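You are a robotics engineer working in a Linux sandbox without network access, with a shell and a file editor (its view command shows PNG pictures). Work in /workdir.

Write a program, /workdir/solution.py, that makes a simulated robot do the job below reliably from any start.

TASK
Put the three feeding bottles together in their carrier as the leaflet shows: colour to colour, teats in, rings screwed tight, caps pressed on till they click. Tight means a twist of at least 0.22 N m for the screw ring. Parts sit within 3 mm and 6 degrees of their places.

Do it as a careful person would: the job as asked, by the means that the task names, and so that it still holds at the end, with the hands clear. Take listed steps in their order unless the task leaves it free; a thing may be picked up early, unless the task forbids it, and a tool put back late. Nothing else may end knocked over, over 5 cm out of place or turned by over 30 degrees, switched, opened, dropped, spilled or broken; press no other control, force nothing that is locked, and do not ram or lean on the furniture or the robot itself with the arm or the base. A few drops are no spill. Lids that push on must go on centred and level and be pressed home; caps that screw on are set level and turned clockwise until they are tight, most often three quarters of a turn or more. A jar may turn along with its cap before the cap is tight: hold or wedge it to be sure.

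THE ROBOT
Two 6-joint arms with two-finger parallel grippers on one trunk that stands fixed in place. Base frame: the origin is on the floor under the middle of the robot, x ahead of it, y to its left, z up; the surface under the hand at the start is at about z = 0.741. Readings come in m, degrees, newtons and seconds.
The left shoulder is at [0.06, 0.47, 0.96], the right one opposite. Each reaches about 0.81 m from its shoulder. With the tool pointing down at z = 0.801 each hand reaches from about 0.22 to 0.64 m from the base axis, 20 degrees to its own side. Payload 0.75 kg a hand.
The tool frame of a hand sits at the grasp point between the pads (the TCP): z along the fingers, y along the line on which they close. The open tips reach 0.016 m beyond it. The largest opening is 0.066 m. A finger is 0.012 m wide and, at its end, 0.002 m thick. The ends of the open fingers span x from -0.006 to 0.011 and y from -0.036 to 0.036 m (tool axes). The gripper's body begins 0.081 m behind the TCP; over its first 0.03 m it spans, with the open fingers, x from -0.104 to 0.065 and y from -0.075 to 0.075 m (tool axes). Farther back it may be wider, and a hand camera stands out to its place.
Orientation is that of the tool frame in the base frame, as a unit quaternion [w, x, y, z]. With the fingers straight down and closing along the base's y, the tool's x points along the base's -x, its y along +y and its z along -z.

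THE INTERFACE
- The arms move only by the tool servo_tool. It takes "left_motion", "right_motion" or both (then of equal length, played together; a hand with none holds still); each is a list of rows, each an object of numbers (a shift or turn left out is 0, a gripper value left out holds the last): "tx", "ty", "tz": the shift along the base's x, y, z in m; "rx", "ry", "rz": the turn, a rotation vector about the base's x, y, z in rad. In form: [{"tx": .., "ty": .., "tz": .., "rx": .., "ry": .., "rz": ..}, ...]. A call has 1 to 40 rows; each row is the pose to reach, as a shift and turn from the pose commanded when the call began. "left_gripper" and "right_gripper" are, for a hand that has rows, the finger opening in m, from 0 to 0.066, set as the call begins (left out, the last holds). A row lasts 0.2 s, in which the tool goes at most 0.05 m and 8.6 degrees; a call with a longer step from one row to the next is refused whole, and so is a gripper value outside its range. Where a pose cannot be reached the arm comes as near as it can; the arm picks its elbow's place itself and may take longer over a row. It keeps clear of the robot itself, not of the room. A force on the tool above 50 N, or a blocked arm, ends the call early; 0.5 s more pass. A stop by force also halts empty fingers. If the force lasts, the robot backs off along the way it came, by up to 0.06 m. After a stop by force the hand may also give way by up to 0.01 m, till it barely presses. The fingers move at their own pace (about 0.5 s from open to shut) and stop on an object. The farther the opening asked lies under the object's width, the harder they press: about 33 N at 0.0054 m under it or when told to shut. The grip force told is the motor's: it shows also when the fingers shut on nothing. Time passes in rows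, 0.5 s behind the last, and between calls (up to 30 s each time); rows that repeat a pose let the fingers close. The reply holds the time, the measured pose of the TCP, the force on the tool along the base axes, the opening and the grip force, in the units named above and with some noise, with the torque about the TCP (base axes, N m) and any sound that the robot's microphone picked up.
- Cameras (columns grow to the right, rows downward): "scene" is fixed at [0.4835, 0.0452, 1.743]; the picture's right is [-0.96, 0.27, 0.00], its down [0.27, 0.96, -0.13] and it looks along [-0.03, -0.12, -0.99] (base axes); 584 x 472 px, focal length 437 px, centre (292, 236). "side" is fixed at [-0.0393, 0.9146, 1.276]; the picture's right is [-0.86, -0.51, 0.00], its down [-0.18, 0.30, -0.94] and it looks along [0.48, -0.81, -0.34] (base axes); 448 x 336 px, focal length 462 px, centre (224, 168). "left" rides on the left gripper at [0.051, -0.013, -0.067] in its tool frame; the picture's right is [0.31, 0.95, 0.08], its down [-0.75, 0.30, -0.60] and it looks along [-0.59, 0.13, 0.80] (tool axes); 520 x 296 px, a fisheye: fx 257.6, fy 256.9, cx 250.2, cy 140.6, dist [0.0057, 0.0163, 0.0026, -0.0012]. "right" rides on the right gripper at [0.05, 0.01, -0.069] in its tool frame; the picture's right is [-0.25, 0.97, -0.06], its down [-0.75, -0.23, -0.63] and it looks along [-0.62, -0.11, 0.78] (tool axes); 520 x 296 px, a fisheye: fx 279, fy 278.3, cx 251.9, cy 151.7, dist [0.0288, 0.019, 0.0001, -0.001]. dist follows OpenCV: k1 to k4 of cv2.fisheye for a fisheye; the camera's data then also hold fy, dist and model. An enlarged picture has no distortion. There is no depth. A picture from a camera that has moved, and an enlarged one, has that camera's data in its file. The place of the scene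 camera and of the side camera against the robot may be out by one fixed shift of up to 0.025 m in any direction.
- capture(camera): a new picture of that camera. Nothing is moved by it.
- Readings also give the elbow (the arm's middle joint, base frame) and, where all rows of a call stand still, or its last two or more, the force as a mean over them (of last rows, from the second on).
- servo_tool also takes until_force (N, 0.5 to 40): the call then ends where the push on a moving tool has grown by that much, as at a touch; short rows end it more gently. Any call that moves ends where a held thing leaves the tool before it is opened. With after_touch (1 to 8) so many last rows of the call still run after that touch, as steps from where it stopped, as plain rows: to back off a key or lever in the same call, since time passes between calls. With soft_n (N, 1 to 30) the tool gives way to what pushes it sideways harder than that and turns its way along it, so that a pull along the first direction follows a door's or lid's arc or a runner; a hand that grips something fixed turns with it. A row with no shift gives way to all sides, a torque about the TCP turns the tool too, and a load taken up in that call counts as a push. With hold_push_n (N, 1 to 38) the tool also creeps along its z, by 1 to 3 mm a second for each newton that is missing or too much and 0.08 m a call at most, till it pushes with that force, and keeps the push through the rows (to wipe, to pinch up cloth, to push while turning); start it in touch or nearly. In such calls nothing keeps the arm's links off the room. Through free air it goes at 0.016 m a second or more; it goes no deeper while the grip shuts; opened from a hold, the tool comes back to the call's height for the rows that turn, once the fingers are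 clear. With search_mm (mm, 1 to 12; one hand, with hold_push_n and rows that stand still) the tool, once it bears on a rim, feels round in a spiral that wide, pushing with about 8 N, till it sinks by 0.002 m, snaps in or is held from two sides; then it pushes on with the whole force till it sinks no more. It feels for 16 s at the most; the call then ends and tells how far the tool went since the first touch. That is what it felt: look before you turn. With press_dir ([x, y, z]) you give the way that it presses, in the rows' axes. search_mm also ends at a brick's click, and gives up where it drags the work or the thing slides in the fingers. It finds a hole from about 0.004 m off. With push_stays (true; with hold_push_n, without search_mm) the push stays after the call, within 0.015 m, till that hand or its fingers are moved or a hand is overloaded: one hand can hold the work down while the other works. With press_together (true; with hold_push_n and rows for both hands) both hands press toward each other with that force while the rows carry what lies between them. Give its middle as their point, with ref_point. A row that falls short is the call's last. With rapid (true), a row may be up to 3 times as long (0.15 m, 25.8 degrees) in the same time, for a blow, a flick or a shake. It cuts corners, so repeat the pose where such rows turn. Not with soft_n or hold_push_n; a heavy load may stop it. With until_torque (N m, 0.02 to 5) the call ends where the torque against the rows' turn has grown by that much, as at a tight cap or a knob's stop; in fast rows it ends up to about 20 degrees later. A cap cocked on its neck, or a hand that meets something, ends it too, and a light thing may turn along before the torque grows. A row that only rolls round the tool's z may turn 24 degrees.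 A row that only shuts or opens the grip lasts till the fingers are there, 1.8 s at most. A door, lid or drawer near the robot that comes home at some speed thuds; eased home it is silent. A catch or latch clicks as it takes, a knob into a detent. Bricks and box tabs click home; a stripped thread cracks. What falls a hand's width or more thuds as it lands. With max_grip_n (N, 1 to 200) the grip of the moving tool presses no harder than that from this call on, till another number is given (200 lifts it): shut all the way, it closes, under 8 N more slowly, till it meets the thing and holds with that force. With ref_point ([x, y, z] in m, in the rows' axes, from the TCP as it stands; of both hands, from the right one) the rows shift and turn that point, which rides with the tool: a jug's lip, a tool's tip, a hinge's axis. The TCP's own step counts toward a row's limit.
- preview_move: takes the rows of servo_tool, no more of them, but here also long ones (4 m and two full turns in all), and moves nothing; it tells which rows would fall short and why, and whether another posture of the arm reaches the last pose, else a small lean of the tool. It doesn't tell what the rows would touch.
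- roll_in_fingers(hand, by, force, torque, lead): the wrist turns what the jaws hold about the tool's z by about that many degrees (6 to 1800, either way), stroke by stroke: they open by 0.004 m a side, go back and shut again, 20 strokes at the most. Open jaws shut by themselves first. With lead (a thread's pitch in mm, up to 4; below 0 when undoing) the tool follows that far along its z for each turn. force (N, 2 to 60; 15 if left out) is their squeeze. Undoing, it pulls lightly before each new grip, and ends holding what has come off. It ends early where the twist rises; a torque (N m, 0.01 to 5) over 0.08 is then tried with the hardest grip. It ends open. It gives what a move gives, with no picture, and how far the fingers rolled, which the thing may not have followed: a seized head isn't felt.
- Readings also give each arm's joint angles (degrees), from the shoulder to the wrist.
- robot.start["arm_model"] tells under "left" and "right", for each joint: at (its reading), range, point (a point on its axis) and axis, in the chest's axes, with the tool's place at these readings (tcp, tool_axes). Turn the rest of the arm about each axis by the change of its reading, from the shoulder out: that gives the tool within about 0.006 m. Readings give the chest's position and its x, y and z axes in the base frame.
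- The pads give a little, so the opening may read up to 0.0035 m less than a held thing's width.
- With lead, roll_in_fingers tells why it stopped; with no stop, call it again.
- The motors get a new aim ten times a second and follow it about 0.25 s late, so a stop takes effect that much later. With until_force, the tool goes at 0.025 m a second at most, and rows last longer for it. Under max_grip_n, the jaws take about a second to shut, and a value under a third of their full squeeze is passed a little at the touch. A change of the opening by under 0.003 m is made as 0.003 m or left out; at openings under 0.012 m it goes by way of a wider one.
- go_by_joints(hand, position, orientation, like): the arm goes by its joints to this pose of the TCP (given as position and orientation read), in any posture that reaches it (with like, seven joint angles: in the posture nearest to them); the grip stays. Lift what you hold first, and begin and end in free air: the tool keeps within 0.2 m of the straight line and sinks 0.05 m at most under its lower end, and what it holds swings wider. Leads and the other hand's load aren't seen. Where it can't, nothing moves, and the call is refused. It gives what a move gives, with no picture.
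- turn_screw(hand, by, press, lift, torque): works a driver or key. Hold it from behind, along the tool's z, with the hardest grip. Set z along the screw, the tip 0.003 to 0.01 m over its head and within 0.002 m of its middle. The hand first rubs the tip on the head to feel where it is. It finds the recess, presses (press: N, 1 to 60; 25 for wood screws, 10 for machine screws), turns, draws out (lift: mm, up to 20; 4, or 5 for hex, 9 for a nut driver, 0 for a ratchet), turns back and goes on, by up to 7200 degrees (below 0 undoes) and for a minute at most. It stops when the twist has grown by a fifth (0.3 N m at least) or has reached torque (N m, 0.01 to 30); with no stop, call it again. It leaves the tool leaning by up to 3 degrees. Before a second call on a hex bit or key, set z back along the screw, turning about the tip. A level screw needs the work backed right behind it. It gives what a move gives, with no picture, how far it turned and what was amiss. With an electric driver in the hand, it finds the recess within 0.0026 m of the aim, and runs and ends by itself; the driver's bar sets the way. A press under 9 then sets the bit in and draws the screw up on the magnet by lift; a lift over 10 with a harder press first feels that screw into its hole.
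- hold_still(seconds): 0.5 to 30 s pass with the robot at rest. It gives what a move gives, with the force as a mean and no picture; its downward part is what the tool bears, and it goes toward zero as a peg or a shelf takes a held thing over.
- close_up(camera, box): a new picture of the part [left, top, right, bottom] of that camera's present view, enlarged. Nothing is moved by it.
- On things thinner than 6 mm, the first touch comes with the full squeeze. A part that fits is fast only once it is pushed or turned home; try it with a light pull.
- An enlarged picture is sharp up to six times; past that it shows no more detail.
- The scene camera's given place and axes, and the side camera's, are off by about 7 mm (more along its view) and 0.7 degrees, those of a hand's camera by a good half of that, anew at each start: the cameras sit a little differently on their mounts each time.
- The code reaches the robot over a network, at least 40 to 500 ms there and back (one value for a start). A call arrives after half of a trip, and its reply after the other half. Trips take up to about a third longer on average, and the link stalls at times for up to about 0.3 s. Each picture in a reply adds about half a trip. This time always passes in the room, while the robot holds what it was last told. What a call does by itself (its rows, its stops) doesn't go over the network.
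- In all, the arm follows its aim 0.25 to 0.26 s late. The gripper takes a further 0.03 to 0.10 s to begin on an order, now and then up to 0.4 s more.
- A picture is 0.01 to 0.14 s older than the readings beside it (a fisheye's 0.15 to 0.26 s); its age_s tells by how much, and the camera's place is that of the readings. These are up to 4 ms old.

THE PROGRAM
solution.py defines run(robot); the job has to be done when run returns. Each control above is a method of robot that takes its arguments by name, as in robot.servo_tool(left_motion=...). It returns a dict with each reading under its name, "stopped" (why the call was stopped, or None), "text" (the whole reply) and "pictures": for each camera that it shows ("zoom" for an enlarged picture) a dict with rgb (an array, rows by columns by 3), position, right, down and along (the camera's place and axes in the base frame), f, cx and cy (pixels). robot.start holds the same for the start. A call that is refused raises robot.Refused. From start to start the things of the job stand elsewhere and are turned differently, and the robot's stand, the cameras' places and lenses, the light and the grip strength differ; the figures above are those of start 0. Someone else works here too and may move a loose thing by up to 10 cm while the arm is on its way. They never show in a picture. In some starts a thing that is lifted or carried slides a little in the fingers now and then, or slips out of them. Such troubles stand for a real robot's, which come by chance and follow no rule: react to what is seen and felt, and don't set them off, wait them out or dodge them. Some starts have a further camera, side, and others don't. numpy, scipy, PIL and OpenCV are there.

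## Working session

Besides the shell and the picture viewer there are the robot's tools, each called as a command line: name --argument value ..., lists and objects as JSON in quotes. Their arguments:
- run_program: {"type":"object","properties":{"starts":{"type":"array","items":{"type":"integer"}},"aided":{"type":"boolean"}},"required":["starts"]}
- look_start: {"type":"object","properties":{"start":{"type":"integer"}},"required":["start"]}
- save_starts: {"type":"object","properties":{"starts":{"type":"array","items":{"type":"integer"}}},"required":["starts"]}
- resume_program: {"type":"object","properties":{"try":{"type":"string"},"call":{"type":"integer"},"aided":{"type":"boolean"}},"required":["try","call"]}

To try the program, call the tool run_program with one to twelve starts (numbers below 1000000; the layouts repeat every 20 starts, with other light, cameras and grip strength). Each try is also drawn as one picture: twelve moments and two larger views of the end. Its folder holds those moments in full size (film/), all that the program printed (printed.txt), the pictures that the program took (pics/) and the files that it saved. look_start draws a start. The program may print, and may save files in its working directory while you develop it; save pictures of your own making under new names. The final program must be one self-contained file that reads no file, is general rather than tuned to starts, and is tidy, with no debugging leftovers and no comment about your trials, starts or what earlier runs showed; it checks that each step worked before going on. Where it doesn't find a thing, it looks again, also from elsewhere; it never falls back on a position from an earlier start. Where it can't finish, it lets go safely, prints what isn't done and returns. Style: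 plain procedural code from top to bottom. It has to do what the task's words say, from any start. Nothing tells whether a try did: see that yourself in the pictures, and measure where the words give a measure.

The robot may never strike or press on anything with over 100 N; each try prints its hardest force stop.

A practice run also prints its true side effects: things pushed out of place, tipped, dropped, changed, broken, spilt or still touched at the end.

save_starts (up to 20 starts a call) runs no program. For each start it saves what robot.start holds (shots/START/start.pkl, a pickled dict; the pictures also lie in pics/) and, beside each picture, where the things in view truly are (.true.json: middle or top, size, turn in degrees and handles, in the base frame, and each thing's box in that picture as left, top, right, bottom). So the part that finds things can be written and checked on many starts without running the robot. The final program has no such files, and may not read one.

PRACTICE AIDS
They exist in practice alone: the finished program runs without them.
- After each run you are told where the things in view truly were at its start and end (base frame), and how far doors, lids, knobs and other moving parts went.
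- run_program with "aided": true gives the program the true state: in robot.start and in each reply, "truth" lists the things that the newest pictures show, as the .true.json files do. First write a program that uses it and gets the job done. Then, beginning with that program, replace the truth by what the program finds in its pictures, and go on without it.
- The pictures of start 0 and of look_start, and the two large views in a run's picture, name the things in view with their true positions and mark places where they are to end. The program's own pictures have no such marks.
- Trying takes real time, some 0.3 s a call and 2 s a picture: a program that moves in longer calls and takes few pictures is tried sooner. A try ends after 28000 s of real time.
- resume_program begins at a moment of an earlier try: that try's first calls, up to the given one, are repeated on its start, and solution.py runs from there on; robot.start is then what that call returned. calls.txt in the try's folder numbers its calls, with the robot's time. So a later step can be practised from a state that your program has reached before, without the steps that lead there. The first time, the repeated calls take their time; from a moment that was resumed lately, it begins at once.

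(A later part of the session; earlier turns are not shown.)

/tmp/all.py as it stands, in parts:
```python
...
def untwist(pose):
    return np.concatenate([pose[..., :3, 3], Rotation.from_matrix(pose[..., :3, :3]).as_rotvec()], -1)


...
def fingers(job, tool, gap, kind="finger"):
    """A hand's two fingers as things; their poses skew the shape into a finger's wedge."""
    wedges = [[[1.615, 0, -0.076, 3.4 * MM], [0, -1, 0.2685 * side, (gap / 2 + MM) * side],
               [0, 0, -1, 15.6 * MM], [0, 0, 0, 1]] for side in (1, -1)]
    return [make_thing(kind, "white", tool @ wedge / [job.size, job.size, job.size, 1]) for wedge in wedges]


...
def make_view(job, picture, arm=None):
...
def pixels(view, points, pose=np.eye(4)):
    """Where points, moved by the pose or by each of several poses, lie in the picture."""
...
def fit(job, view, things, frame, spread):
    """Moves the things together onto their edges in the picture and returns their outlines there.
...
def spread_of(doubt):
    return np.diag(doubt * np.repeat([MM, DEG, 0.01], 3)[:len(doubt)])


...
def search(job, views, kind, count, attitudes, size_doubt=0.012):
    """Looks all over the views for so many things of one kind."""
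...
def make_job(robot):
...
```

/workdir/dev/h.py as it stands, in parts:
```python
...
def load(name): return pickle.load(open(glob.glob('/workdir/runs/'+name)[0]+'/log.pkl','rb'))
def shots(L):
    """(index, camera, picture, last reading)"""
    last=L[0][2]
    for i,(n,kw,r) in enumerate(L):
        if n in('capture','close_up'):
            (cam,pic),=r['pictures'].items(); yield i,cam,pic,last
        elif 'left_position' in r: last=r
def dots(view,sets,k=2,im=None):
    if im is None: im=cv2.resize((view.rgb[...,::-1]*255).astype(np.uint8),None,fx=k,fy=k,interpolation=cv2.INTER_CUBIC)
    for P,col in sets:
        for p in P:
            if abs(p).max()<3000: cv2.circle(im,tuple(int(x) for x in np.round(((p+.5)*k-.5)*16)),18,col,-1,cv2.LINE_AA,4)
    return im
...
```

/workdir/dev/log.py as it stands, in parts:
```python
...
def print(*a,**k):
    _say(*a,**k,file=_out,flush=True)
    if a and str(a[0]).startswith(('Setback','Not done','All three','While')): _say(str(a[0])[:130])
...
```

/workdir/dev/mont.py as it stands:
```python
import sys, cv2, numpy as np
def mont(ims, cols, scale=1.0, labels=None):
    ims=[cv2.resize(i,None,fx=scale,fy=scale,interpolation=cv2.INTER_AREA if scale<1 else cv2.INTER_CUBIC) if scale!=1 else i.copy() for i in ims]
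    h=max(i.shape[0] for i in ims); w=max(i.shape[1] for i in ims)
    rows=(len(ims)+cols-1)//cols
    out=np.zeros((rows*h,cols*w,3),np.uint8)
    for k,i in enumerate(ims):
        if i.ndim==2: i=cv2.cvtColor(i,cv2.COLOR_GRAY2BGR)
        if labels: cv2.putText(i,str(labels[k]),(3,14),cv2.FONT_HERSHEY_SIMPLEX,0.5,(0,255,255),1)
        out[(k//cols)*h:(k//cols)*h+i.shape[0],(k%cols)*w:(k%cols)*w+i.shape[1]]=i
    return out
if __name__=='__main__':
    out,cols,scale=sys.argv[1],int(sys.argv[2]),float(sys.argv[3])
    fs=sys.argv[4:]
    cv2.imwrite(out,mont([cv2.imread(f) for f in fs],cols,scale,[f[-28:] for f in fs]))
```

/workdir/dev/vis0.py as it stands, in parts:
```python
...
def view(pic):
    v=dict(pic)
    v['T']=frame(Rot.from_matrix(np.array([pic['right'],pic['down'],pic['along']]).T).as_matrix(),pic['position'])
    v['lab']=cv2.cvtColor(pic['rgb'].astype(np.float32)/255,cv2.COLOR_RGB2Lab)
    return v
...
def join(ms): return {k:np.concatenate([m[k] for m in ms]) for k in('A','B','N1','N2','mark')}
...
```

```bash
cd /workdir; cat sb.sh; ./sb.sh 036 7 3 | cut -c1-190
```

```text
#!/bin/bash
# sb.sh RUN [lines before] [max]
for f in runs/$1*/out.txt; do echo "######## $f"; grep -m${3:-99} -B${2:-4} -E "^Setback|Traceback" $f | cut -c1-140; done
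######## runs/036_start100/out.txt
######## runs/036_start201/out.txt
      gap 45.8 force 9
    #620 fit held cap sup 0.85 share 0.71 d[-0.3  0.   0.7  0.2 -0.1  0. ] E[-1.  -0.3  0.5] tilt 0/0
   place cost 0.02 [62. 25. 91. -2. 63.  3.]
   place cost 0.02 [62. 25. 91. -2. 63.  3.]
    #622 fit held cap sup 0.82 share 0.70 d[-0.1  0.1  0.1  0.  -0.4  0. ] E[-0.7  0.3 -0.9] tilt 1/1
    #622 fit ring+ sup 0.25 share 0.77 d[-0.6 -1.7 -0.4  0.2 -0.2  0. ] E[-8.2  0.5 -2.5] tilt 0/1
      top 0.15 share 0.73
Setback: the green ring isn't where it was
--
   tray 0.96#0 0.91#1 next 0.00    #630 fit carrier+ sup 0.65 share 0.71 d[-0.9 -0.3  0.   0.   0.  -0.2] E[-0.5 -0.3 -0.2] tilt 0/0 yaw 0
 missing []
==== green ring call 630 t 1339
      travel lack 0.016
    #632 fit ring+ sup 0.22 share 0.24 d[ 0.6  0.9 -0.1 -0.2  0.1 -0. ] E[-7.6  0.7 -2.5] tilt 0/1
      top 0.17 share 0.24
 (2.3 4.2 22.5|18) (3.0 4.8 22.1|25) (2.8 4.8 21.9|27)
Setback: the fingers don't get down round the green ring
--
   tray 0.96#0 0.91#1 next 0.00    #644 fit carrier+ sup 0.66 share 0.72 d[-0.1  0.   0.   0.   0.  -0. ] E[-0.5 -0.3 -0.2] tilt 0/0 yaw 0
 missing []
==== green ring call 644 t 1368
      travel lack 0.016
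    #646 fit ring+ sup 0.18 share 0.26 d[-0.1  0.6 -0.  -0.1  0.   0. ] E[-7.8 -0.1 -2.5] tilt 0/1
      top 0.14 share 0.24
 (2.0 3.6 21.9|20) (2.4 4.2 21.7|26) (2.4 4.1 20.9|24)
Setback: the fingers don't get down round the green ring
######## runs/036_start209/out.txt
tray E [-1.8 -1. ] [-0.  -1.6]
==== carrier call 46 t 115
   slide [-266.2  -72.1   15. ] [-5.9 21.7  0. ] work 0.17 clear [35. 35. 35. 35. 35. 35. 35. 35. 35. 35. 35. 35.]
   grasp left cost 1.35 tilt 29 strain 0.09 crowd 0.00 site 21 [-28.  55.  61.  -3.  38.   8.]
    #48 fit carrier sup 0.87 share 0.80 d[-0.3  0.2  0.   0.   0.  -0.1] E[-0.3  0.2  0.2] tilt 0/0 yaw 0
      [50]  off[ 1.9 -0.8  0.2 -0.1 -0.3 -0.2] F[-8.  4.  2.] T-0.01 g45.0
      gap 0.0 force 23
Setback: the fingers shut to 0 mm at the carrier
--
    #265 fit teat sup 0.81 share 0.65 d[-0.2  0.1  1.4  0.3  0.4 -0. ] E[-0.9  0.7  0.7] tilt 0/0
      miss [-0.1 -0.4  1.4] lean 0.5
==== pink ring call 265 t 484
   grasp right cost 5.77 tilt 42 strain 0.14 crowd 0.71 site 17 [34. 59. 58. -4. 21.  4.]
    #268 fit ring sup 0.84 share 0.83 d[-2.   0.1  0.   0.   0.  -0. ] E[-1.4  0.4  0.1] tilt 0/0
      [270]  off[-0.9 -0.2  0.4  0.   0.1  0. ] F[-8. -5.  2.] T-0.04 g66.1
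      gap 0.0 force 26
Setback: the fingers shut to 0 mm at the pink ring
--
      gap 47.9 force 33
    #374 fit held ring sup 0.90 share 0.79 d[ 1.   0.3 -0.6  0.  -0.5 -0. ] E[ 0.2  0.3 -0.8] tilt 1/1
   place cost 0.01 [ 66.  27.  94. -11.  39.  28.]
   place cost 0.01 [ 66.  27.  94. -11.  39.  28.]
    #376 fit held ring sup 0.80 share 0.78 d[ 0.4 -0.  -0.2 -0.  -0.3  0. ] E[0.5 0.1 1.5] tilt 1/0
    #376 fit teat+ sup 0.08 share 0.52 d[ 0.3 -1.  -0.3  0.3  0.1 -0. ] E[ 8.6 -2.2 -1.2] tilt 0/0
      top 0.03 share 0.52
Setback: the blue teat isn't where it was
######## runs/036_start211/out.txt
      wriggled 17.0 -> 6.5
    #484 fit held ring sup 0.49 share 0.71 d[ 0.4 -0.8  0.6  0.1  0.4 -0. ] E[ 1.3  1.6 -0.5] tilt 31/1
    #484 fit held ring sup 0.45 share 0.69 d[ 0.4 -0.8  0.7  0.2 -1.  -0. ] E[ 1.3  1.5 -0.4] tilt 31/2
    #484 fit held ring sup 0.75 share 0.89 d[  1.2   0.    2.1  -0.6 -30.5   0.1] E[-0.3 -0.7  0.5] tilt 31/31
      down [1.1 7.3 8.5] lean 31.6
   set down at [ 360. -200.    0.] lean 0
 (1.6 0.5 10.1|3) (3.2 1.6 7.5|3) (3.4 2.0 5.5|11) (3.5 1.9 5.4|12)
Setback: the green ring doesn't go down to its place
######## runs/036_start212/out.txt
######## runs/036_start213/out.txt
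######## runs/036_start214/out.txt
######## runs/036_start215/out.txt
[3/3 1][1/1 1][3/3 1][7/7 1][1/1 1][12/12 1][5/5 2][1/1 1][2/2 1][2/2 1]
size 0.9955 [ 0.7  0.2  0.1 -1.1  2.  -3.   1.  -0.4 -2.9] [ 0.2  0.1  0.2 -0.2 -0.2  4.3 -2.4 -0.5 -3.8]
map residual 0.9
==== pink bottle call 85 t 214
   grasp left cost 0.35 tilt 8 strain 0.00 crowd 0.00 site 58 [-11.  25. 103.   0.  41.   9.]
    #88 fit bottle sup 0.07 share 0.68 d[ 6.6  2.8  0.   0.   0.  -0.1] E[11.2 32.2  0.4] tilt 0/0 yaw -0
    #88 fit bottle sup 0.11 share 0.70 d[12.2  7.5  0.   0.   0.   0.7] E[16.7 37.   0.4] tilt 0/0 yaw 1
Setback: the pink bottle isn't where it was
     at call 88
   tray 0.89#0 0.88#1 next 0.00    #97 fit carrier sup 0.93 share 1.00 d[-0. -0.  0.  0.  0.  0.] E[0.4 0.1 0. ] tilt 0/0 yaw -0
   ring 0.96#0 0.95#1 0.94#2 next 0.00   teat 0.93#2 0.92#0 0.90#1 next 0.00   cap 0.91#0 0.88#1 0.84#2 next 0.00   bottle 0.85#0 0.83#1 0.8
==== pink bottle call 97 t 233
   grasp left cost 0.13 tilt 16 strain 0.00 crowd 0.00 site 58 [-15.  22. 111.   0.  29.   5.]
Traceback (most recent call last):
######## runs/036_start216/out.txt
 (-0.8 -0.3 19.6|2) (-1.0 -0.5 14.9|2) (-0.5 -0.5 10.0|3) (-0.7 -0.3 5.4|2) (-0.3 -0.6 -0.6|3)
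 (-0.3 -0.6 19.4|3) (-0.5 -0.2 15.1|2) (-0.0 -0.6 10.1|3) (-0.3 -0.3 5.0|2) (-0.2 -0.4 0.2|4)
    #141 fit held bottle sup 0.81 share 0.64 d[-0.  -0.  -0.  -0.   0.1 -0. ] E[-0.3  0.3 -1.1] tilt 0/0 yaw 0
      down [-0.2  0.4 -0.8] lean 0.1
    #146 fit carrier+ sup 0.64 share 0.40 d[ 0.1 -0.2  0.   0.   0.  -0.3] E[ 0.1  0.9 -0.2] tilt 0/0 yaw -0
    #146 fit bottle sup 0.66 share 0.66 d[ 0.9  1.6  0.4  2.  -0.6  0.3] E[-0.   2.4  0.2] tilt 0/2 yaw -0
      miss [ 2.5 -2.7  0.5] lean 2.1
Setback: the blue bottle sits askew
--
 (0.1 0.7 17.9|2) (-0.4 0.2 12.9|2) (-0.7 0.4 8.2|2) (-0.5 0.2 3.1|2) (-0.1 0.4 0.8|4)
    #535 fit held cap sup 0.84 share 0.50 d[-0.   0.   0.1 -0.  -0.1  0. ] E[ 0.2 -0.1  0.2] tilt 1/1
      down [ 0.4 -0.  -0.1] lean 0.5
    #540 fit carrier+ sup 0.47 share 0.35 d[-0.4  3.4  0.   0.   0.  -2.1] E[-0.1  0.3 -0.2] tilt 0/0 yaw -0
    #540 fit carrier+ sup 0.47 share 0.35 d[-0.4  3.3  0.   0.   0.  -2.1] E[-0.1  0.3 -0.2] tilt 0/0 yaw -0
    #540 fit cap sup 0.69 share 0.66 d[ 5.5  2.5 -0.3  0.5 -0.4 -0.1] E[-0.1 -0.2 -0. ] tilt 0/2
      miss [ 1.  -6.1 -0.4] lean 0.6
Setback: the pink cap sits askew
######## runs/036_start217/out.txt
      gap 49.1 force 33
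    #343 fit held ring sup 0.86 share 0.77 d[ 1.2  0.4 -1.3 -0.1 -0.5 -0. ] E[-0.5  0.1 -1.4] tilt 0/0
   place cost 0.03 [63. 35. 75. -6. 57. 38.]
   place cost 0.03 [63. 35. 75. -6. 57. 38.]
    #345 fit held ring sup 0.78 share 0.77 d[ 0.7 -0.1 -0.5  0.2 -0.3 -0. ] E[ 0.2 -0.5  0.8] tilt 0/1
    #345 fit carrier+ sup 0.32 share 0.39 d[-5.6 -3.6  0.   0.   0.  -0.5] E[-13.2  -6.8  -0.2] tilt 0/0 yaw 12
    #345 fit carrier+ sup 0.42 share 0.49 d[ -6.1 -12.4   0.    0.    0.   -7.1] E[-5.5 -2.6 -0.2] tilt 0/0 yaw 5
Setback: the carrier isn't where it was
######## runs/036_start218/out.txt
tray E [-1.9 -0.2] [-2.1 -1.4]
tray E [-0.7  0.9] [-2.2 -2.2]
==== carrier call 47 t 121
   slide [-226.4  -95.4  -45. ] [0. 0. 0.] work 0.21 clear [30. 35. 35. 35. 35. 35. 35. 35. 31. 32. 35. 30.]
   grasp left cost 0.39 tilt 16 strain 0.01 crowd 0.00 site 23 [-36.  49.  69.  10.  45. -24.]
    #49 fit carrier sup 0.07 share 0.90 d[-1.8  2.7  0.   0.   0.  -8.5] E[46.8 36.6 -0.6] tilt 0/0 yaw -10
    #49 fit carrier sup 0.08 share 0.82 d[-12.7  -3.2   0.    0.    0.  -15.2] E[35.9 30.6 -0.6] tilt 0/0 yaw -17
Setback: the carrier isn't where it was
--
      gap 48.5 force 8
    #531 fit held cap sup 0.84 share 0.76 d[ 1.1 -0.2 -0.7 -0.   0.2  0. ] E[ 0.5  0.3 -0.7] tilt 0/0
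   place cost 0.08 [66. 37. 69.  4. 50. -7.]
   place cost 0.08 [66. 37. 69.  4. 50. -7.]
    #533 fit held cap sup 0.83 share 0.76 d[ 0.3 -0.1 -0.3 -0.   0.1  0. ] E[ 0.1 -0.4 -0. ] tilt 0/0
    #533 fit ring+ sup 0.10 share 0.61 d[ 1.3  0.9  0.1 -0.2  0.2  0. ] E[-12.9  -1.6  -0.6] tilt 0/0
      top 0.07 share 0.62
Setback: the pink ring isn't where it was
######## runs/036_start219/out.txt
    #420 fit ring sup 0.92 share 0.77 d[-0.9 -0.9  0.   0.   0.   0. ] E[-1.1 -0.5 -0.2] tilt 0/0
      [422]  off[ 0.8  0.7  0.  -0.1  0.1 -0.2] F[-7. -3.  2.] T0.11 g66.0
      gap 49.9 force 32
    #425 fit held ring sup 0.89 share 0.80 d[ 1.7  0.2 -0.4 -0.   2.3  0. ] E[-0.5 -1.   0.4] tilt 2/2
   place cost 0.03 [ 58.  37.  76.  23.  42. -50.]
   place cost 0.03 [ 58.  37.  76.  23.  42. -50.]
      [426] stopped: stopped in row 12 (right hand): the held thing left the tool; the commanded pose is now the measured one; heard: thud
Setback: the right arm was stopped: stopped in row 12 (right hand): the held thing left the tool; the commanded pose is now the measured one
     at call 426
   tray 0.96#0 0.91#1 next 0.00    #432 fit carrier+ sup 0.79 share 0.76 d[-2.6 -9.3  0.   0.   0.  -7.1] E[-0.3  0.1 -0.4] tilt 0/0 yaw 0
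   cap 0.91#0 0.83#1 0.80#2 next 0.00   ring 0.54#0 next 0.41 missing []
==== green ring call 432 t 824
   grasp right cost 5.86 tilt 30 strain 0.00 crowd 0.10 site 9 [ 24.  46.  81. -36.  34.  65.]
Traceback (most recent call last):
```

```bash
cd /workdir && cat > dev/tw.py <<'EOF'
import re,sys,glob
for f in sorted(glob.glob('/workdir/runs/%s*/out.txt'%sys.argv[1])):
    for sec in open(f).read().split('==== ')[1:]:
        if ' ring ' in sec.split('\n')[0]:
            R=re.findall(r'push (\d+) roll (-?\d+).*? T(-?[\d.]+)',sec); t=re.findall(r'turned (\d+) E\[\s*(\S+)\s+(\S+)\s+(\S+?)\s*\]',sec)
            if t: print(f[14:-8],sec[:5],t[-1][0],'z',t[-1][3],'n',len(R),' '.join('%s'%r[2][1:] for r in R[-14:]),'push',R[-1][0])
EOF
python3 dev/tw.py 036
```

```text
036_start100 pink  797 z -0.2 n 31 .02 .02 .06 .05 .01 .04 .02 .05 .04 .05 .14 .32 .39 .48 push 13
036_start100 blue  797 z -1. n 30 .07 .03 .03 .03 .04 .06 .02 .02 0.01 .00 .07 .14 .46 .44 push 10
036_start100 green 793 z -0.9 n 29 .08 .03 .03 .06 .07 .01 .01 .05 .01 .04 .08 .02 .13 .75 push 7
036_start201 pink  876 z -1.1 n 34 .05 .03 .06 .07 .06 0.01 .01 .00 .02 .05 .18 .28 .45 .74 push 16
036_start201 blue  873 z -1.9 n 32 .08 .04 .02 .04 .01 .03 .05 .02 .00 .06 .02 .06 .17 .12 push 10
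036_start201 green 874 z -2.1 n 32 .01 .07 .02 .03 .09 .04 .03 .01 .03 .06 .02 .02 .21 .73 push 10
036_start209 pink  829 z 0. n 34 .05 .09 0.03 .06 .10 .08 .06 .00 .06 .22 .36 .07 .53 .60 push 16
036_start209 blue  810 z 1.3 n 36 .06 .07 .12 .10 .10 .08 .08 .07 .07 .07 .25 .14 .45 .41 push 13
036_start209 green 799 z 1.3 n 32 .04 .07 .01 .11 .08 .10 .12 .08 .05 .09 .08 .11 .37 .42 push 10
036_start211 pink  860 z 0.3 n 38 .07 .04 .04 .10 .06 .01 .06 .03 .27 .34 .35 .31 .33 .52 push 22
036_start211 blue  878 z -0.3 n 34 .09 .04 .04 .01 .09 .04 .06 .04 .07 .05 .03 .27 .05 .94 push 10
036_start211 green 889 z 0.3 n 40 .03 .07 .02 .02 .01 .12 .29 .30 .29 .33 .38 .34 .04 .65 push 25
036_start212 pink  828 z -1.1 n 30 .01 .04 .09 .02 .03 .00 .03 .01 .01 .06 .02 .07 .65 .67 push 10
036_start212 blue  830 z -1.5 n 32 .03 .03 .03 .02 .07 .04 .06 .07 .02 .03 .08 .31 .37 .54 push 13
036_start212 green 818 z -1.4 n 30 0.02 .02 .08 .06 .08 .04 .05 .08 .01 .03 .00 .09 .13 .67 push 7
036_start213 pink  855 z -0.7 n 31 .06 .02 .00 .06 .06 .03 .05 .01 .04 .04 .04 .09 .03 .80 push 7
036_start213 blue  853 z -0.8 n 37 .06 .01 .06 .05 .02 .08 .02 .17 .33 .35 .35 .35 .38 .51 push 25
036_start213 green 843 z -0.4 n 31 .06 0.01 .01 .10 .08 .03 .03 .03 .01 .03 .02 .02 .36 .60 push 10
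036_start214 pink  627 z -0.5 n 26 .03 .03 .03 .02 .00 0.02 .05 .07 .09 .23 .28 .36 .40 .53 push 19
036_start214 blue  630 z -0.8 n 23 .00 .05 .02 .02 .04 .02 .02 .03 .00 .04 .02 .12 .15 .88 push 7
036_start214 green 622 z -0.9 n 23 .09 .06 0.04 .04 0.05 .06 .02 .00 .03 0.01 .02 .07 .30 .61 push 10
036_start216 pink  714 z 0.2 n 28 .01 .05 .05 .00 .03 .07 .06 .03 .10 .03 .13 .30 .38 .48 push 13
036_start216 blue  706 z -0.8 n 32 .04 .01 .04 0.01 .11 .03 .07 .06 .17 .30 .28 .31 .33 .55 push 22
036_start216 green 708 z -0.6 n 30 0.01 0.02 0.01 .04 .01 .03 0.04 .05 .09 .12 .16 .22 .41 .47 push 13
036_start217 pink  694 z 0.1 n 28 .05 .05 .10 .04 .06 .07 .06 .02 .07 .10 .09 .20 .07 .82 push 10
036_start217 blue  704 z -0.8 n 28 .00 .03 0.02 .06 .04 .07 .00 .00 .02 .19 .33 .25 .06 .77 push 16
036_start217 green 698 z -0.8 n 26 .02 .02 0.02 .04 .06 .07 .05 .03 .06 .03 .06 .22 .01 .80 push 10
036_start218 pink  835 z -0.7 n 33 .10 .03 .05 .03 .09 .07 .02 .07 .10 .06 .10 .09 .61 .47 push 10
036_start218 blue  835 z -0.4 n 31 .04 .00 .02 .06 .06 .02 .05 .04 .02 .00 .03 .07 .29 .54 push 10
036_start218 green 839 z -0.9 n 32 .03 .03 .02 .02 .03 .04 .03 .07 .09 .06 0.03 .19 .44 .67 push 13Traceback (most recent call last):
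  File "/workdir/dev/tw.py", line 6, in <module>
    if t: print(f[14:-8],sec[:5],t[-1][0],'z',t[-1][3],'n',len(R),' '.join('%s'%r[2][1:] for r in R[-14:]),'push',R[-1][0])
                                                                                                                  ~^^^^
IndexError: list index out of range
```

```bash
cd /workdir && awk '/==== green ring/{c++} c==1' runs/036_start211/out.txt | cut -c1-170 | head -60; grep -c wriggled runs/036*/out.txt; grep -h -B1 -A3 wriggled runs/036_start2{09,12,13,14,16,17,18,01}/out.txt runs/036_start100/out.txt | grep -E "wriggled|down" | cut -c1-100
```

```text
==== green ring call 433 t 845
   grasp right cost 0.24 tilt 23 strain 0.01 crowd 0.00 site 8 [ 22.  52.  70.  28.  47. -70.]
    #435 fit ring sup 0.92 share 0.87 d[-0.5 -0.6  0.   0.   0.  -0. ] E[-0.6 -0.7 -0.1] tilt 0/0
      [437]  off[ 0.2  0.1 -0.  -0.1 -0.3 -0.1] F[-7. -4.  3.] T0.09 g65.9
      gap 47.5 force 33
    #440 fit held ring sup 0.90 share 0.77 d[ 1.4  0.1 -0.2  0.  -0.4  0. ] E[-0.5 -0.  -1. ] tilt 1/0
   place cost 0.05 [66. 40. 72.  5. 47. -8.]
   place cost 0.05 [66. 40. 72.  5. 47. -8.]
    #442 fit held ring sup 0.89 share 0.77 d[ 0.7  0.  -0.2 -0.  -0.2 -0. ] E[ 0.1 -0.2  0.2] tilt 1/0
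    #442 fit teat+ sup 0.03 share 0.00 d[-0.2 -0.3  0.   0.1 -0.   0. ] E[-25.8  -1.3  -0.4] tilt 0/0
 (0.9 3.8 18.4|9) (1.5 4.9 16.9|14) (1.5 4.5 16.4|13)
    #447 fit held ring sup 0.90 share 0.77 d[ 0.3 -0.1  0.2 -0.5 -0.8 -0. ] E[0.2 0.1 0.1] tilt 2/3
    #447 fit teat+ sup 0.05 share 0.40 d[-0.8  0.4 -0.2 -0.1 -0.2  0. ] E[-26.5  -2.4   2.4] tilt 0/0
      top 0.01 share 0.32
 (2.7 5.8 32.3|16) (3.5 7.1 31.3|21) (3.5 6.8 30.8|22)
      wriggled 30.6 -> 30.5
      wriggled 30.5 -> 30.0
    #453 fit held ring sup 0.85 share 0.78 d[ 0.  -0.1  1.2 -0.7 -3.8  0. ] E[ 0.7  0.2 -0.1] tilt 7/7
      down [ 4.9 -3.5 30.5] lean 7.5
   place cost 0.14 [66. 43. 65.  6. 55. -8.]
    #456 fit held ring sup 0.87 share 0.76 d[-0.1  0.1  0.2 -0.7 -0.9  0. ] E[ 0.1 -0.   0.3] tilt 2/0
    #456 fit teat+ sup 0.03 share 0.20 d[ 0.1 -0.2  0.1  0.   0.   0. ] E[-25.9  -1.9  -0.4] tilt 0/0
      top 0.02 share 0.21
 (2.8 3.3 18.5|7) (3.4 4.4 16.7|12) (3.3 4.1 16.3|14)
    #461 fit held ring sup 0.90 share 0.79 d[-0.   0.1  0.4 -0.6 -2.   0. ] E[-0.2  0.4  0.2] tilt 3/4
    #461 fit teat+ sup 0.04 share 0.33 d[ 1.3 -0.4  0.3  0.1  0.4  0. ] E[-26.9   0.    2.9] tilt 0/1
      top 0.03 share 0.30
 (3.1 4.7 31.2|16) (3.3 5.6 29.7|20) (3.5 5.5 29.3|21)
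      wriggled 29.2 -> 29.2
      wriggled 29.2 -> 28.3
    #467 fit held ring sup 0.61 share 0.77 d[ 0.1 -0.1  2.6 -0.1 -3.5  0. ] E[0.3 0.4 0.5] tilt 16/6
      down [ 4.3 -1.8 30.1] lean 6.5
   place cost 0.60 [66. 49. 54.  6. 67. -8.]
    #470 fit held ring sup 0.67 share 0.78 d[-0.3  0.1  0.5  0.  -2.   0. ] E[-0.3 -0.1  0.4] tilt 10/2
    #470 fit teat+ sup 0.02 share 0.37 d[-0.2  0.  -0.  -0.  -0.   0. ] E[-26.2  -3.3  -0.5] tilt 0/0
      top 0.01 share 0.37
 (0.5 3.2 16.6|10) (0.5 3.6 15.9|14) (0.4 3.4 15.6|15)
    #475 fit held ring sup 0.67 share 0.79 d[-0.1  0.   0.4 -0.1 -1.7  0. ] E[0.  0.6 0.5] tilt 12/3
    #475 fit teat+ sup 0.03 share 0.29 d[ 0.1  0.6 -0.  -0.2  0.1  0. ] E[-28.1  -4.    2.5] tilt 2/0
      top 0.02 share 0.29
 (1.6 4.3 31.6|17) (1.7 4.8 30.8|18) (-1.3 1.8 20.1|15) (-1.2 2.2 19.2|18) (-1.1 2.8 18.8|21) (-1.4 1.9 18.5|21)
      wriggled 18.5 -> 17.0
      wriggled 17.0 -> 6.5
    #484 fit held ring sup 0.49 share 0.71 d[ 0.4 -0.8  0.6  0.1  0.4 -0. ] E[ 1.3  1.6 -0.5] tilt 31/1
    #484 fit held ring sup 0.45 share 0.69 d[ 0.4 -0.8  0.7  0.2 -1.  -0. ] E[ 1.3  1.5 -0.4] tilt 31/2
    #484 fit held ring sup 0.75 share 0.89 d[  1.2   0.    2.1  -0.6 -30.5   0.1] E[-0.3 -0.7  0.5] tilt 31/31
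      down [1.1 7.3 8.5] lean 31.6
   set down at [ 360. -200.    0.] lean 0
 (1.6 0.5 10.1|3) (3.2 1.6 7.5|3) (3.4 2.0 5.5|11) (3.5 1.9 5.4|12)
Setback: the green ring doesn't go down to its place
     at call 493
   tray 0.96#1 0.92#0 next 0.00    #503 fit carrier+ sup 0.19 share 0.92 d[ 1.6  0.1  0.   0.   0.  -3.3] E[ 0.3  1.  -0.8] tilt 0/0 yaw 16
    #503 fit carrier+ sup 0.77 share 0.95 d[  1.1   0.1   0.    0.    0.  -19.6] E[ 0.4  0.4 -0.8] tilt 0/0 yaw -1
   ring 0.88#0 next 0.00   cap 0.81#0 0.79#1 0.78#2 next 0.00 missing []
runs/036_start100/out.txt:0
runs/036_start201/out.txt:0
runs/036_start209/out.txt:0
runs/036_start211/out.txt:6
runs/036_start212/out.txt:0
runs/036_start213/out.txt:0
runs/036_start214/out.txt:1
runs/036_start215/out.txt:0
runs/036_start216/out.txt:0
runs/036_start217/out.txt:1
runs/036_start218/out.txt:0
runs/036_start219/out.txt:1
      wriggled 6.1 -> 0.4
      down [ 0.4  0.  -0.4] lean 0.1
      wriggled 6.8 -> 1.5
      down [-0.7  0.2  1.1] lean 1.4
```

```bash
cd /workdir && cat > dev/st.py <<'EOF'
import re,sys,glob,numpy as np,collections
R=collections.defaultdict(list)
for f in sorted(sum([glob.glob('/workdir/runs/%s*/out.txt'%a) for a in sys.argv[1].split(',')],[])):
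    last={}
    L=open(f).read().split('\n'); sec=''
    for i,l in enumerate(L):
        if l.startswith('===='): sec=l.split()[2]
        m=re.search(r'#(\d+) fit (.*?) sup ([\d.]+) share ([\d.]+) d\[.*?\] E\[(.*?)\] tilt (\d+)/(\d+)',l)
        if m:
            k=m[2]+('/scene' if 'tray' in l or '('+m[1] in last else '')
            if 'tray' in l: last['('+m[1]]=None
            r=(float(m[3]),float(m[4]),np.linalg.norm(np.array(m[5].split(),float)[:2]),f[14:-8].replace('_start','/'),m[1],abs(float(m[5].split()[2])))
            if (m[1],k) not in last or r[0]>last[m[1],k][0]+.1: last[m[1],k]=r
    for k,r in last.items():
        if r: R[k[1]].append(r)
for k,v in sorted(R.items()):
    a=np.array([r[:3] for r in v]); ok=a[:,2]<2
    print('%-15s n %3d  sup pct0,3,10,50 %s  err 50,90,97 %s'%(k,len(a),np.percentile(a[ok,0],[0,3,10,50]).round(2),np.percentile(a[:,2],[50,90,97]).round(1)))
    if len(sys.argv)>2: print('     low ok:',*['%s#%s %.2f/%.2f'%(r[3],r[4],r[0],r[1]) for r in v if r[2]<2 and r[0]<.4][:10]); print('     bad:',*['%s#%s %.2f/%.2f e%.1f'%(r[3],r[4],r[0],r[1],r[2]) for r in v if r[2]>=2 and r[0]>.2][:12])
EOF
python3 dev/st.py 036 v
```

```text
bottle          n 127  sup pct0,3,10,50 [0.41 0.48 0.57 0.74]  err 50,90,97 [0.6 1.2 1.7]
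     low ok:
     bad: 036/211#90 0.61/0.70 e2.2 036/216#146 0.66/0.66 e2.4
cap             n  91  sup pct0,3,10,50 [0.53 0.54 0.56 0.69]  err 50,90,97 [0.7 1.2 2.8]
     low ok:
     bad: 036/209#641 0.66/0.81 e2.2 036/213#550 0.62/0.62 e2.0 036/213#563 0.55/0.72 e3.8 036/213#566 0.94/0.51 e3.2 036/213#589 0.81/0.51 e3.1 036/213#605 0.64/0.80 e2.6 036/213#629 0.90/0.47 e2.0 036/217#600 0.80/0.79 e2.1
cap+            n  29  sup pct0,3,10,50 [0.56 0.58 0.59 0.65]  err 50,90,97 [0.5 0.8 1.5]
     low ok:
     bad: 036/213#552 0.54/0.74 e3.3
carrier         n  27  sup pct0,3,10,50 [0.56 0.64 0.74 0.82]  err 50,90,97 [ 0.8  1.5 14.5]
     low ok:
     bad:
carrier+        n 312  sup pct0,3,10,50 [0.45 0.57 0.61 0.7 ]  err 50,90,97 [0.7 1.4 1.8]
     low ok:
     bad: 036/211#176 0.51/0.46 e2.7 036/211#210 0.64/0.30 e2.4 036/211#235 0.62/0.26 e2.3 036/212#454 0.68/0.20 e2.6 036/212#496 0.65/0.20 e2.6 036/217#345 0.32/0.39 e14.8
carrier+/scene  n  14  sup pct0,3,10,50 [0.65 0.65 0.65 0.74]  err 50,90,97 [0.5 0.7 1. ]
     low ok:
     bad:
carrier/scene   n  27  sup pct0,3,10,50 [0.9  0.9  0.9  0.93]  err 50,90,97 [0.5 0.8 1.1]
     low ok:
     bad:
held bottle     n 132  sup pct0,3,10,50 [0.49 0.63 0.68 0.76]  err 50,90,97 [0.6 1.  1.2]
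     low ok:
     bad:
held cap        n 124  sup pct0,3,10,50 [0.59 0.6  0.67 0.79]  err 50,90,97 [0.6 1.3 3. ]
     low ok:
     bad: 036/213#535 0.89/0.54 e2.5 036/213#540 0.84/0.54 e2.7 036/213#545 0.78/0.54 e2.3 036/213#571 0.74/0.62 e4.1 036/213#573 0.67/0.65 e3.1 036/213#578 0.75/0.65 e3.4 036/213#584 0.81/0.64 e3.0 036/213#610 0.75/0.81 e2.2 036/213#612 0.87/0.81 e2.7 036/213#618 0.89/0.81 e3.1 036/213#624 0.86/0.81 e2.4
held ring       n 149  sup pct0,3,10,50 [0.61 0.67 0.74 0.85]  err 50,90,97 [0.5 1.9 4.5]
     low ok:
     bad: 036/213#259 0.80/0.83 e2.1 036/213#261 0.68/0.83 e4.5 036/213#266 0.76/0.83 e5.8 036/213#271 0.75/0.86 e4.6 036/213#274 0.69/0.88 e4.9 036/213#279 0.76/0.89 e4.5 036/213#284 0.77/0.86 e4.3 036/213#355 0.69/0.83 e4.7 036/213#357 0.80/0.83 e4.2 036/213#362 0.83/0.83 e2.8 036/213#369 0.86/0.76 e3.6 036/213#448 0.79/0.82 e3.4
held teat       n 132  sup pct0,3,10,50 [0.41 0.6  0.64 0.76]  err 50,90,97 [0.8 2.  2.5]
     low ok:
     bad: 036/100#186 0.81/0.51 e2.1 036/100#191 0.75/0.48 e2.2 036/201#214 0.70/0.61 e3.5 036/201#216 0.71/0.62 e3.0 036/201#221 0.69/0.66 e2.5 036/211#233 0.72/0.44 e2.4 036/213#197 0.75/0.67 e2.1 036/213#233 0.81/0.49 e2.5 036/213#246 0.58/0.47 e2.6 036/216#191 0.71/0.49 e2.6 036/216#216 0.78/0.54 e2.3 036/216#218 0.74/0.49 e2.2
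ring            n  67  sup pct0,3,10,50 [0.76 0.79 0.84 0.9 ]  err 50,90,97 [0.7 1.9 3.9]
     low ok:
     bad: 036/209#281 0.61/0.83 e2.0 036/213#254 0.83/1.00 e2.3 036/213#289 0.82/1.00 e4.3 036/213#350 0.61/0.85 e5.6 036/213#374 0.85/0.72 e3.4 036/213#443 0.76/0.86 e3.9 036/213#466 0.92/0.73 e3.0
ring+           n 151  sup pct0,3,10,50 [0.38 0.62 0.66 0.75]  err 50,90,97 [0.5 1.3 7.4]
     low ok: 036/209#613 0.38/0.31
     bad: 036/201#622 0.25/0.77 e8.2 036/201#632 0.22/0.24 e7.6 036/201#674 0.21/0.25 e7.1 036/201#688 0.26/0.26 e5.7 036/213#292 0.73/1.00 e3.2 036/213#313 0.68/0.90 e3.1 036/213#334 0.71/0.86 e3.5 036/213#573 0.69/0.93 e2.1 036/213#618 0.69/0.22 e2.1
teat            n  67  sup pct0,3,10,50 [0.66 0.7  0.76 0.86]  err 50,90,97 [0.8 1.5 2.1]
     low ok:
     bad: 036/211#203 0.82/0.67 e2.2 036/211#228 0.80/0.63 e2.7 036/217#198 0.86/0.50 e2.1
teat+           n  64  sup pct0,3,10,50 [0.32 0.45 0.5  0.63]  err 50,90,97 [ 1.   7.8 26.6]
     low ok: 036/216#280 0.32/0.23
     bad: 036/201#440 0.21/0.64 e2.3 036/213#261 0.66/0.61 e2.8 036/213#274 0.71/0.61 e5.2 036/213#357 0.57/0.41 e2.1 036/213#362 0.51/0.24 e2.7 036/213#455 0.53/0.27 e2.8
```

```bash
cd /workdir && head -24 runs/036_start213/out.txt | cut -c1-200 | grep -v "^   ring\|^      \["; awk '/==== pink ring/{c++} c==1' runs/036_start213/out.txt | cut -c1-150 | head -32; grep -h "^size\|^map" runs/036*/out.txt | paste - - - - | cut -c1-260
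```

```text
   tray 0.91#0 0.73#1 next 0.00   ring 0.93#1 0.91#0 0.90#2 next 0.00   carrier 0.93#0 next 0.00   carrier 0.93#0 next 0.00   ring 0.93#1 0.90#0 0.90#2 next 0.00   teat 0.98#1 0.96#2 0.95#0 next 0.00 
<0.91>[5/5 14][6/6 2][6/6 1][8/8 1][9/10 1][6/6 0][9/9 0][6/6 1]<0.76>[5/5 5][2/2 7][7/7 3][6/7 5][7/7 5][4/5 2][6/6 2][6/6 3]
size 1.0565 [ -0.7   0.3  -0.5   2.4   0.7   2.2   1.4  -1.  -10.3] [-0.4 -0.9  0.9  1.8 -1.4  3.2 -1.4 -0.9 -6.3]
map residual 0.9
   tray 0.91#0 0.81#1 next 0.00    #46 fit carrier sup 0.93 share 0.68 d[-0.  -0.1  0.   0.   0.   0. ] E[-0.2  0.  -0.1] tilt 0/0 yaw 0
tray E [-2.1  1.1] [-1.8 -2.1]
tray E [-0.8 -0.9] [-3.  -0.7]
==== carrier call 46 t 121
   slide [-230.6  -39.1    0. ] [-3.8 22.2 45. ] work 0.42 clear [25. 25. 25. 30. 35. 35. 35. 26. 29. 30. 25. 30.]
   grasp left cost 0.59 tilt 8 strain 0.23 crowd 0.00 site 23 [-39.  55.  54.   5.  66. -62.]
    #48 fit carrier sup 0.78 share 0.87 d[-0.2  0.   0.   0.   0.  -0. ] E[-0.5  0.  -0.1] tilt 0/0 yaw 0
      gap 26.4 force 32
   tray 0.90#0 0.83#1 next 0.00    #64 fit carrier sup 0.93 share 1.00 d[-0.5 -8.7  0.   0.   0.   3.8] E[-0.3 -0.3 -0.1] tilt 0/0 yaw -0
[4/5 1][4/4 0][3/3 0][6/6 1][2/2 1][5/5 1][4/4 2][1/1 3][1/1 2][4/4 1]
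size 1.0562 [ -0.7   0.3  -0.5   2.3   0.7   2.3   1.4  -1.7 -10.3] [-0.6 -1.   1.2  1.8 -1.4  3.2 -1.   0.  -6.1]
map residual 0.9
==== pink bottle call 87 t 235
   grasp left cost 0.25 tilt 8 strain 0.00 crowd 0.00 site 61 [-15.  18. 114.   7.  44. -69.]
==== pink ring call 251 t 479
   grasp right cost 0.57 tilt 0 strain 0.00 crowd 0.07 site 9 [34. 47. 72. -2. 61. 16.]
    #254 fit ring sup 0.83 share 1.00 d[-0.4 -2.7  0.   0.   0.   0. ] E[-0.3 -2.3 -0.1] tilt 0/0
      [256]  off[-0.3 -0.8  0.3 -0.3  0.3  0.2] F[-6. -4.  3.] T-0.01 g66.1
      gap 51.0 force 33
    #259 fit held ring sup 0.80 share 0.83 d[ 0.4 -1.7 -0.2 -0.  -1.2 -0. ] E[-0.2 -2.1 -0.7] tilt 0/1
   place cost 0.10 [ 57.  37.  71.  -1.  72. 136.]
   place cost 0.10 [ 57.  37.  71.  -1.  72. 136.]
    #261 fit held ring sup 0.68 share 0.83 d[ 0.1 -0.1 -0.4 -0.1  0.1 -0. ] E[-3.  -3.4 -2.3] tilt 0/0
    #261 fit teat+ sup 0.66 share 0.61 d[-1.7  1.2  0.3 -0.4 -0.4  0. ] E[-2.5 -1.3 -1. ] tilt 0/1
      top 0.64 share 0.61
 (-0.7 -1.2 8.3|2) (-0.5 -0.8 3.1|2) (-0.5 -0.9 -0.7|1)
    #266 fit held ring sup 0.76 share 0.83 d[ 0.1 -0.1 -0.1 -0.  -0.1 -0. ] E[-4.  -4.2 -1.6] tilt 1/0
 (-0.6 -1.1 16.2|1) (0.7 0.4 12.2|2) (0.4 -0.3 8.2|3) (0.9 0.3 5.8|10) (1.0 1.0 5.4|14)
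    #271 fit held ring sup 0.75 share 0.86 d[-0.1  0.  -0.  -0.1 -0.9 -0. ] E[-3.4 -3.1 -1.3] tilt 1/1
      down [ 0.5 -1.4  4.4] lean 1.0
   place cost 0.01 [ 57.  35.  74.  -0.  69. 136.]
    #274 fit held ring sup 0.69 share 0.88 d[-0.   0.1 -0.2 -0.2 -0.8  0. ] E[-3.6 -3.3 -2.9] tilt 1/1
    #274 fit teat+ sup 0.71 share 0.61 d[-0.3  0.6  0.2 -0.2 -0.   0. ] E[-4.3 -3.  -0.9] tilt 0/1
      top 0.76 share 0.61
 (-0.2 -0.9 9.3|2) (0.5 -0.3 4.2|2) (1.0 0.1 -0.4|2)
    #279 fit held ring sup 0.76 share 0.89 d[ 0.1 -0.2  0.1  0.  -0.2  0. ] E[-3.4 -2.9 -1.8] tilt 2/1
 (0.8 -0.0 16.7|2) (0.7 -0.5 12.5|2) (0.7 -0.2 7.3|3) (0.7 -0.7 2.1|2) (-0.2 0.0 0.5|4)
    #284 fit held ring sup 0.77 share 0.86 d[-0.   0.1 -0.1 -0.1 -0.8  0. ] E[-3.3 -2.8 -2.1] tilt 1/1
      down [ 0.   0.2 -0.6] lean 1.2
    #289 fit ring sup 0.82 share 1.00 d[ 0.4  0.7 -0.9 -0.8  0.5  0. ] E[-2.8 -3.2 -2.4] tilt 0/0
      miss [ 0.4 -0.5 -0.9] lean 1.0
    #292 fit ring+ sup 0.73 share 1.00 d[ 1.5 -0.9  0.   0.2  0.5 -0. ] E[-2.9 -1.3 -1.5] tilt 0/1
      top 0.77 share 1.00
 (-0.4 -0.6 7.3|2) (-0.2 -0.3 3.3|3) (-0.2 0.1 -0.5|2)
      gap 51.6 force 33
      [297] push 7 roll -136 off[ 1.5 -0.  -2.3  0.1 -0.  -0.2] F[ 2.  2. 13.] T0.00 g51.3
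size 0.9525 [ 0.7 -0.2  0.1 -2.5  0.9 -1.7 -0.8  0.2  0.2] [-0.1  0.2 -0.2 -0.3  1.3 -3.1 -1.5 -1.6  0.2]	map residual 0.7	size 0.9530 [ 0.7 -0.2  0.1 -2.6  0.9 -1.6 -0.1  0.2 -0.2] [-0.1  0.2 -0.2 -0.3  1.3 -2.9 -2.2 -1.7 -0.3]	map residual 0.6
size 0.9911 [-0.6  0.1  0.1  1.4 -1.7  2.2 -3.2 -0.2 -6.6] [-0.5 -0.1  0.1  0.6  1.2 -2.9  3.6  2.  -7.3]	map residual 0.5	size 0.9916 [-0.7  0.1  0.1  1.4 -1.8  2.2 -2.7  0.2 -6.3] [-0.5 -0.3  0.2  0.6  1.2 -2.8  3.3  1.4 -7.9]	map residual 0.6
size 0.9658 [-0.2  0.   0.   0.2 -2.9 -2.  -3.7 -1.3 -3.1] [ 0.3  0.2  0.1 -2.4 -0.4  3.4  1.1  0.5 -1.4]	map residual 1.4	size 0.9647 [-0.3  0.1  0.   0.2 -2.9 -2.  -3.9 -1.  -2.8] [ 0.4  0.   0.3 -2.3 -0.3  3.6  1.5  0.4 -3.2]	map residual 1.3
size 0.9729 [-0.   0.3  0.3 -0.1 -1.1  1.8  3.3 -1.9 11.2] [ 0.5  0.3 -0.4 -2.5 -0.6  2.3 -2.5  0.1  8.8]	map residual 1.3	size 0.9734 [-0.1  0.4  0.3 -0.  -1.1  1.6  3.4 -1.5 11.6] [ 0.5  0.3 -0.4 -2.5 -0.6  2.3 -2.4 -0.1  8.7]	map residual 0.8
size 0.9383 [ 0.4 -0.2  0.2 -1.3 -0.1  0.   1.9  1.   5.3] [-0.3 -0.1 -0.1  1.4 -1.8 -1.9 -4.2 -2.1  5.7]	map residual 0.8	size 0.9384 [ 0.4 -0.2  0.2 -1.3 -0.1  0.1  1.6  0.7  5.1] [-0.3 -0.1 -0.1  1.4 -1.8 -1.9 -4.  -1.8  5.6]	map residual 1.6
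size 1.0565 [ -0.7   0.3  -0.5   2.4   0.7   2.2   1.4  -1.  -10.3] [-0.4 -0.9  0.9  1.8 -1.4  3.2 -1.4 -0.9 -6.3]	map residual 0.9	size 1.0562 [ -0.7   0.3  -0.5   2.3   0.7   2.3   1.4  -1.7 -10.3] [-0.6 -1.   1.2  1.8 -1.4  3.2 -1.   0.  -6.1]	map residual 
size 0.9603 [-0.8  0.3 -0.6  2.3 -1.2  0.5 -6.5  0.9 -8.3] [-0.3 -0.   0.3  2.   0.6  5.   5.  -2.3 -5.7]	map residual 0.9	size 0.9600 [-0.8  0.3 -0.6  2.3 -1.2  0.6 -6.3  0.2 -8.5] [-0.4 -0.1  0.3  2.   0.5  5.   4.8 -1.7 -6. ]	map residual 0.8
size 0.9948 [ 0.7  0.1  0.1 -1.2  2.  -2.9  1.2 -0.5 -3.5] [ 0.2  0.2  0.2 -0.2 -0.3  4.3 -2.6 -0.4 -3. ]	map residual 0.9	size 0.9955 [ 0.7  0.2  0.1 -1.1  2.  -3.   1.  -0.4 -2.9] [ 0.2  0.1  0.2 -0.2 -0.2  4.3 -2.4 -0.5 -3.8]	map residual 0.9
size 1.0384 [ 0.9 -0.3  0.2 -3.5  0.9 -0.3  3.8  2.9  2.3] [ 0.3  0.1 -0.4 -0.7 -0.7  0.4 -4.9 -1.8  1.8]	map residual 0.8	size 1.0376 [ 0.9 -0.4  0.1 -3.5  0.9 -0.3  4.   2.6  1.6] [ 0.2  0.1 -0.4 -0.7 -0.8  0.3 -5.  -1.4  1.6]	map residual 0.6
size 1.0034 [-0.2  0.   0.  -0.  -0.6 -0.4  2.2 -0.7 -7.1] [ 0.8  0.2 -0.1 -3.6 -0.7 -2.6 -1.3  1.1 -8.6]	map residual 1.6	size 1.0005 [-0.1 -0.  -0.  -0.1 -0.5 -0.3  1.9 -0.8 -8.5] [ 0.9  0.4 -0.3 -3.6 -0.7 -2.4 -0.9  1.5 -9.2]	map residual 0.5
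size 1.0236 [ 0.6  0.  -0.1 -2.8  2.1 -0.   4.4  2.3 -4.2] [ 0.3  0.1 -0.1 -1.4 -0.1 -0.3 -5.3 -1.4 -4.5]	map residual 1.2	size 1.0228 [ 0.6  0.1 -0.2 -2.8  2.2 -0.   4.3  1.8 -4.3] [ 0.3  0.1 -0.1 -1.4 -0.1 -0.3 -5.1 -0.9 -5.1]	map residual 0.9
size 1.0341 [ 0.3  0.2 -0.2 -0.   2.2 -0.1  0.9  1.3  4.9] [ 0.1  0.1 -0.4  0.8  0.   2.3 -1.7 -0.4  3.8]	map residual 0.7	size 1.0328 [ 0.4  0.2 -0.2 -0.1  2.2  0.1  1.2  0.9  4.8] [ 0.1  0.2 -0.4  0.8  0.1  2.4 -1.8  0.1  3.3]	map residual 0.7
```

```bash
cd /workdir && cat > dev/mt.py <<'EOF'
from h import *
ims=[]
for s in (213,209,211,212,100):
    L=load('036_start%d'%s); job=make_job(Record(start=L[0][2]))
    for arm in job.arms:
        out=[]
        for i,cam,pic,r in [x for x in shots(L) if x[1]==arm.side][:8]:
            job.reading=r; view=make_view(job,pic,arm)
            tips = fingers(job, view.pose @ inv(arm.mount), view.gap, "fingertip"); e=tips[0].pose
            lines = fit(job, view, tips, view.pose, spread_of([3, 3, 6, 0.3, 0.3, 0.3]))
            out.append('%.2f%s'%(min(l.support for l in lines),(untwist(inv(view.pose) @ e @ inv(tips[0].pose) @ view.pose)[:3]*1000).round(1)))
            if s==213 and arm.side=='right' and len(ims)<2: ims.append(dots(view,[(pixels(view,l.points,l.thing.pose),(0,0,255)) for l in lines],1.5))
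        print(s,arm.side[0],*out)
cv2.imwrite('/workdir/v/a.png',np.hstack(ims))
EOF
python3 dev/mt.py
```

```text
213 l 0.91[-0.9  1.1  5.1] 0.65[-0.8  1.2  4.9] 0.79[-0.9  1.1  5.3] 0.77[-0.9  1.1  5.2] 0.82[-0.9  1.1  5.2] 0.86[-0.9  1.2  5.1] 0.79[-0.9  1.1  5.2] 0.92[-0.8  1.2  5. ]
213 r 0.76[-4.2 -0.7  1.3] 0.81[-4.2 -0.6  1. ] 0.83[-4.2 -0.7  1.1] 0.70[-4.2 -0.7  1.2] 0.80[-4.2 -0.7  1.3] 0.86[-4.2 -0.7  1.1] 0.72[-7.  -2.6  9.7] 0.95[-4.2 -0.7  1.1]
209 l 0.91[ 0.1  1.3 12.7] 0.94[ 0.1  1.4 12.6] 0.89[ 0.1  1.4 12.7] 0.92[ 0.   1.4 12.6] 0.88[ 0.1  1.3 12.7] 0.90[ 0.1  1.4 12.6] 0.84[ 0.1  1.4 12.6] 0.96[ 0.1  1.4 12.7]
209 r 0.94[ 1.6 -0.8  6.2] 0.76[ 1.6 -0.6  6. ] 0.83[ 1.6 -0.7  6.1] 0.79[ 1.6 -0.8  6.2] 0.89[ 1.6 -0.7  6.1] 0.90[ 1.6 -0.7  6. ] 0.82[ 1.7 -0.8  6.1] 0.93[ 1.7 -0.8  6.2]
211 l 0.95[-0.9  0.5  3.2] 0.94[-0.8  0.5  3.1] 0.88[-0.9  0.5  3.1] 0.90[-0.9  0.5  3.2] 0.93[-0.9  0.5  3.2] 0.94[-0.9  0.5  3.1] 0.88[-0.9  0.5  3.2] 0.92[-0.8  0.5  3.1]
211 r 0.93[ 1.1 -3.8  0.5] 0.88[ 1.  -3.8  0.4] 0.97[ 1.  -3.8  0.4] 0.92[ 1.1 -3.9  0.5] 0.97[ 1.  -3.8  0.5] 0.96[ 1.  -3.8  0.4] 0.72[-0.8 -5.3  6.2] 0.94[ 1.  -3.8  0.4]
212 l 0.92[ -0.8  -1.5 -17.7] 0.92[ -0.8  -1.5 -17.7] 0.93[ -0.8  -1.6 -17.7] 0.87[ -0.8  -1.6 -17.7] 0.90[ -0.8  -1.6 -17.7] 0.90[ -0.8  -1.5 -17.7] 0.83[ -0.8  -1.6 -17.6] 0.91[ -0.8  -1.5 -17.8]
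212 r 0.89[ -1.1  -1.1 -11.1] 0.94[ -1.1  -1.1 -11.1] 0.97[ -1.2  -1.1 -11.1] 0.89[ -1.1  -1.1 -11. ] 0.93[ -1.2  -1.1 -11. ] 0.89[ -1.1  -1.  -11.2] 0.86[ -1.1  -1.1 -11. ] 0.90[ -1.1  -1.1 -11.1]
100 l 0.93[-0.1  0.  -8.3] 0.94[-0.1  0.1 -8.3] 0.95[-0.1  0.  -8.2] 0.97[-0.1  0.  -8.3] 0.89[-0.1  0.  -8.3] 0.97[-0.1  0.1 -8.3] 0.86[-0.   0.  -8.3] 0.95[-0.1  0.1 -8.4]
100 r 0.84[ 2.5 -0.6  1.1] 0.91[ 2.5 -0.5  1. ] 0.95[ 2.5 -0.6  1. ] 0.85[ 2.5 -0.6  1. ] 0.95[ 2.5 -0.6  1.1] 0.94[ 2.5 -0.5  0.9] 0.93[ 2.6 -0.6  1.1] 0.95[ 2.5 -0.6  1. ]
```

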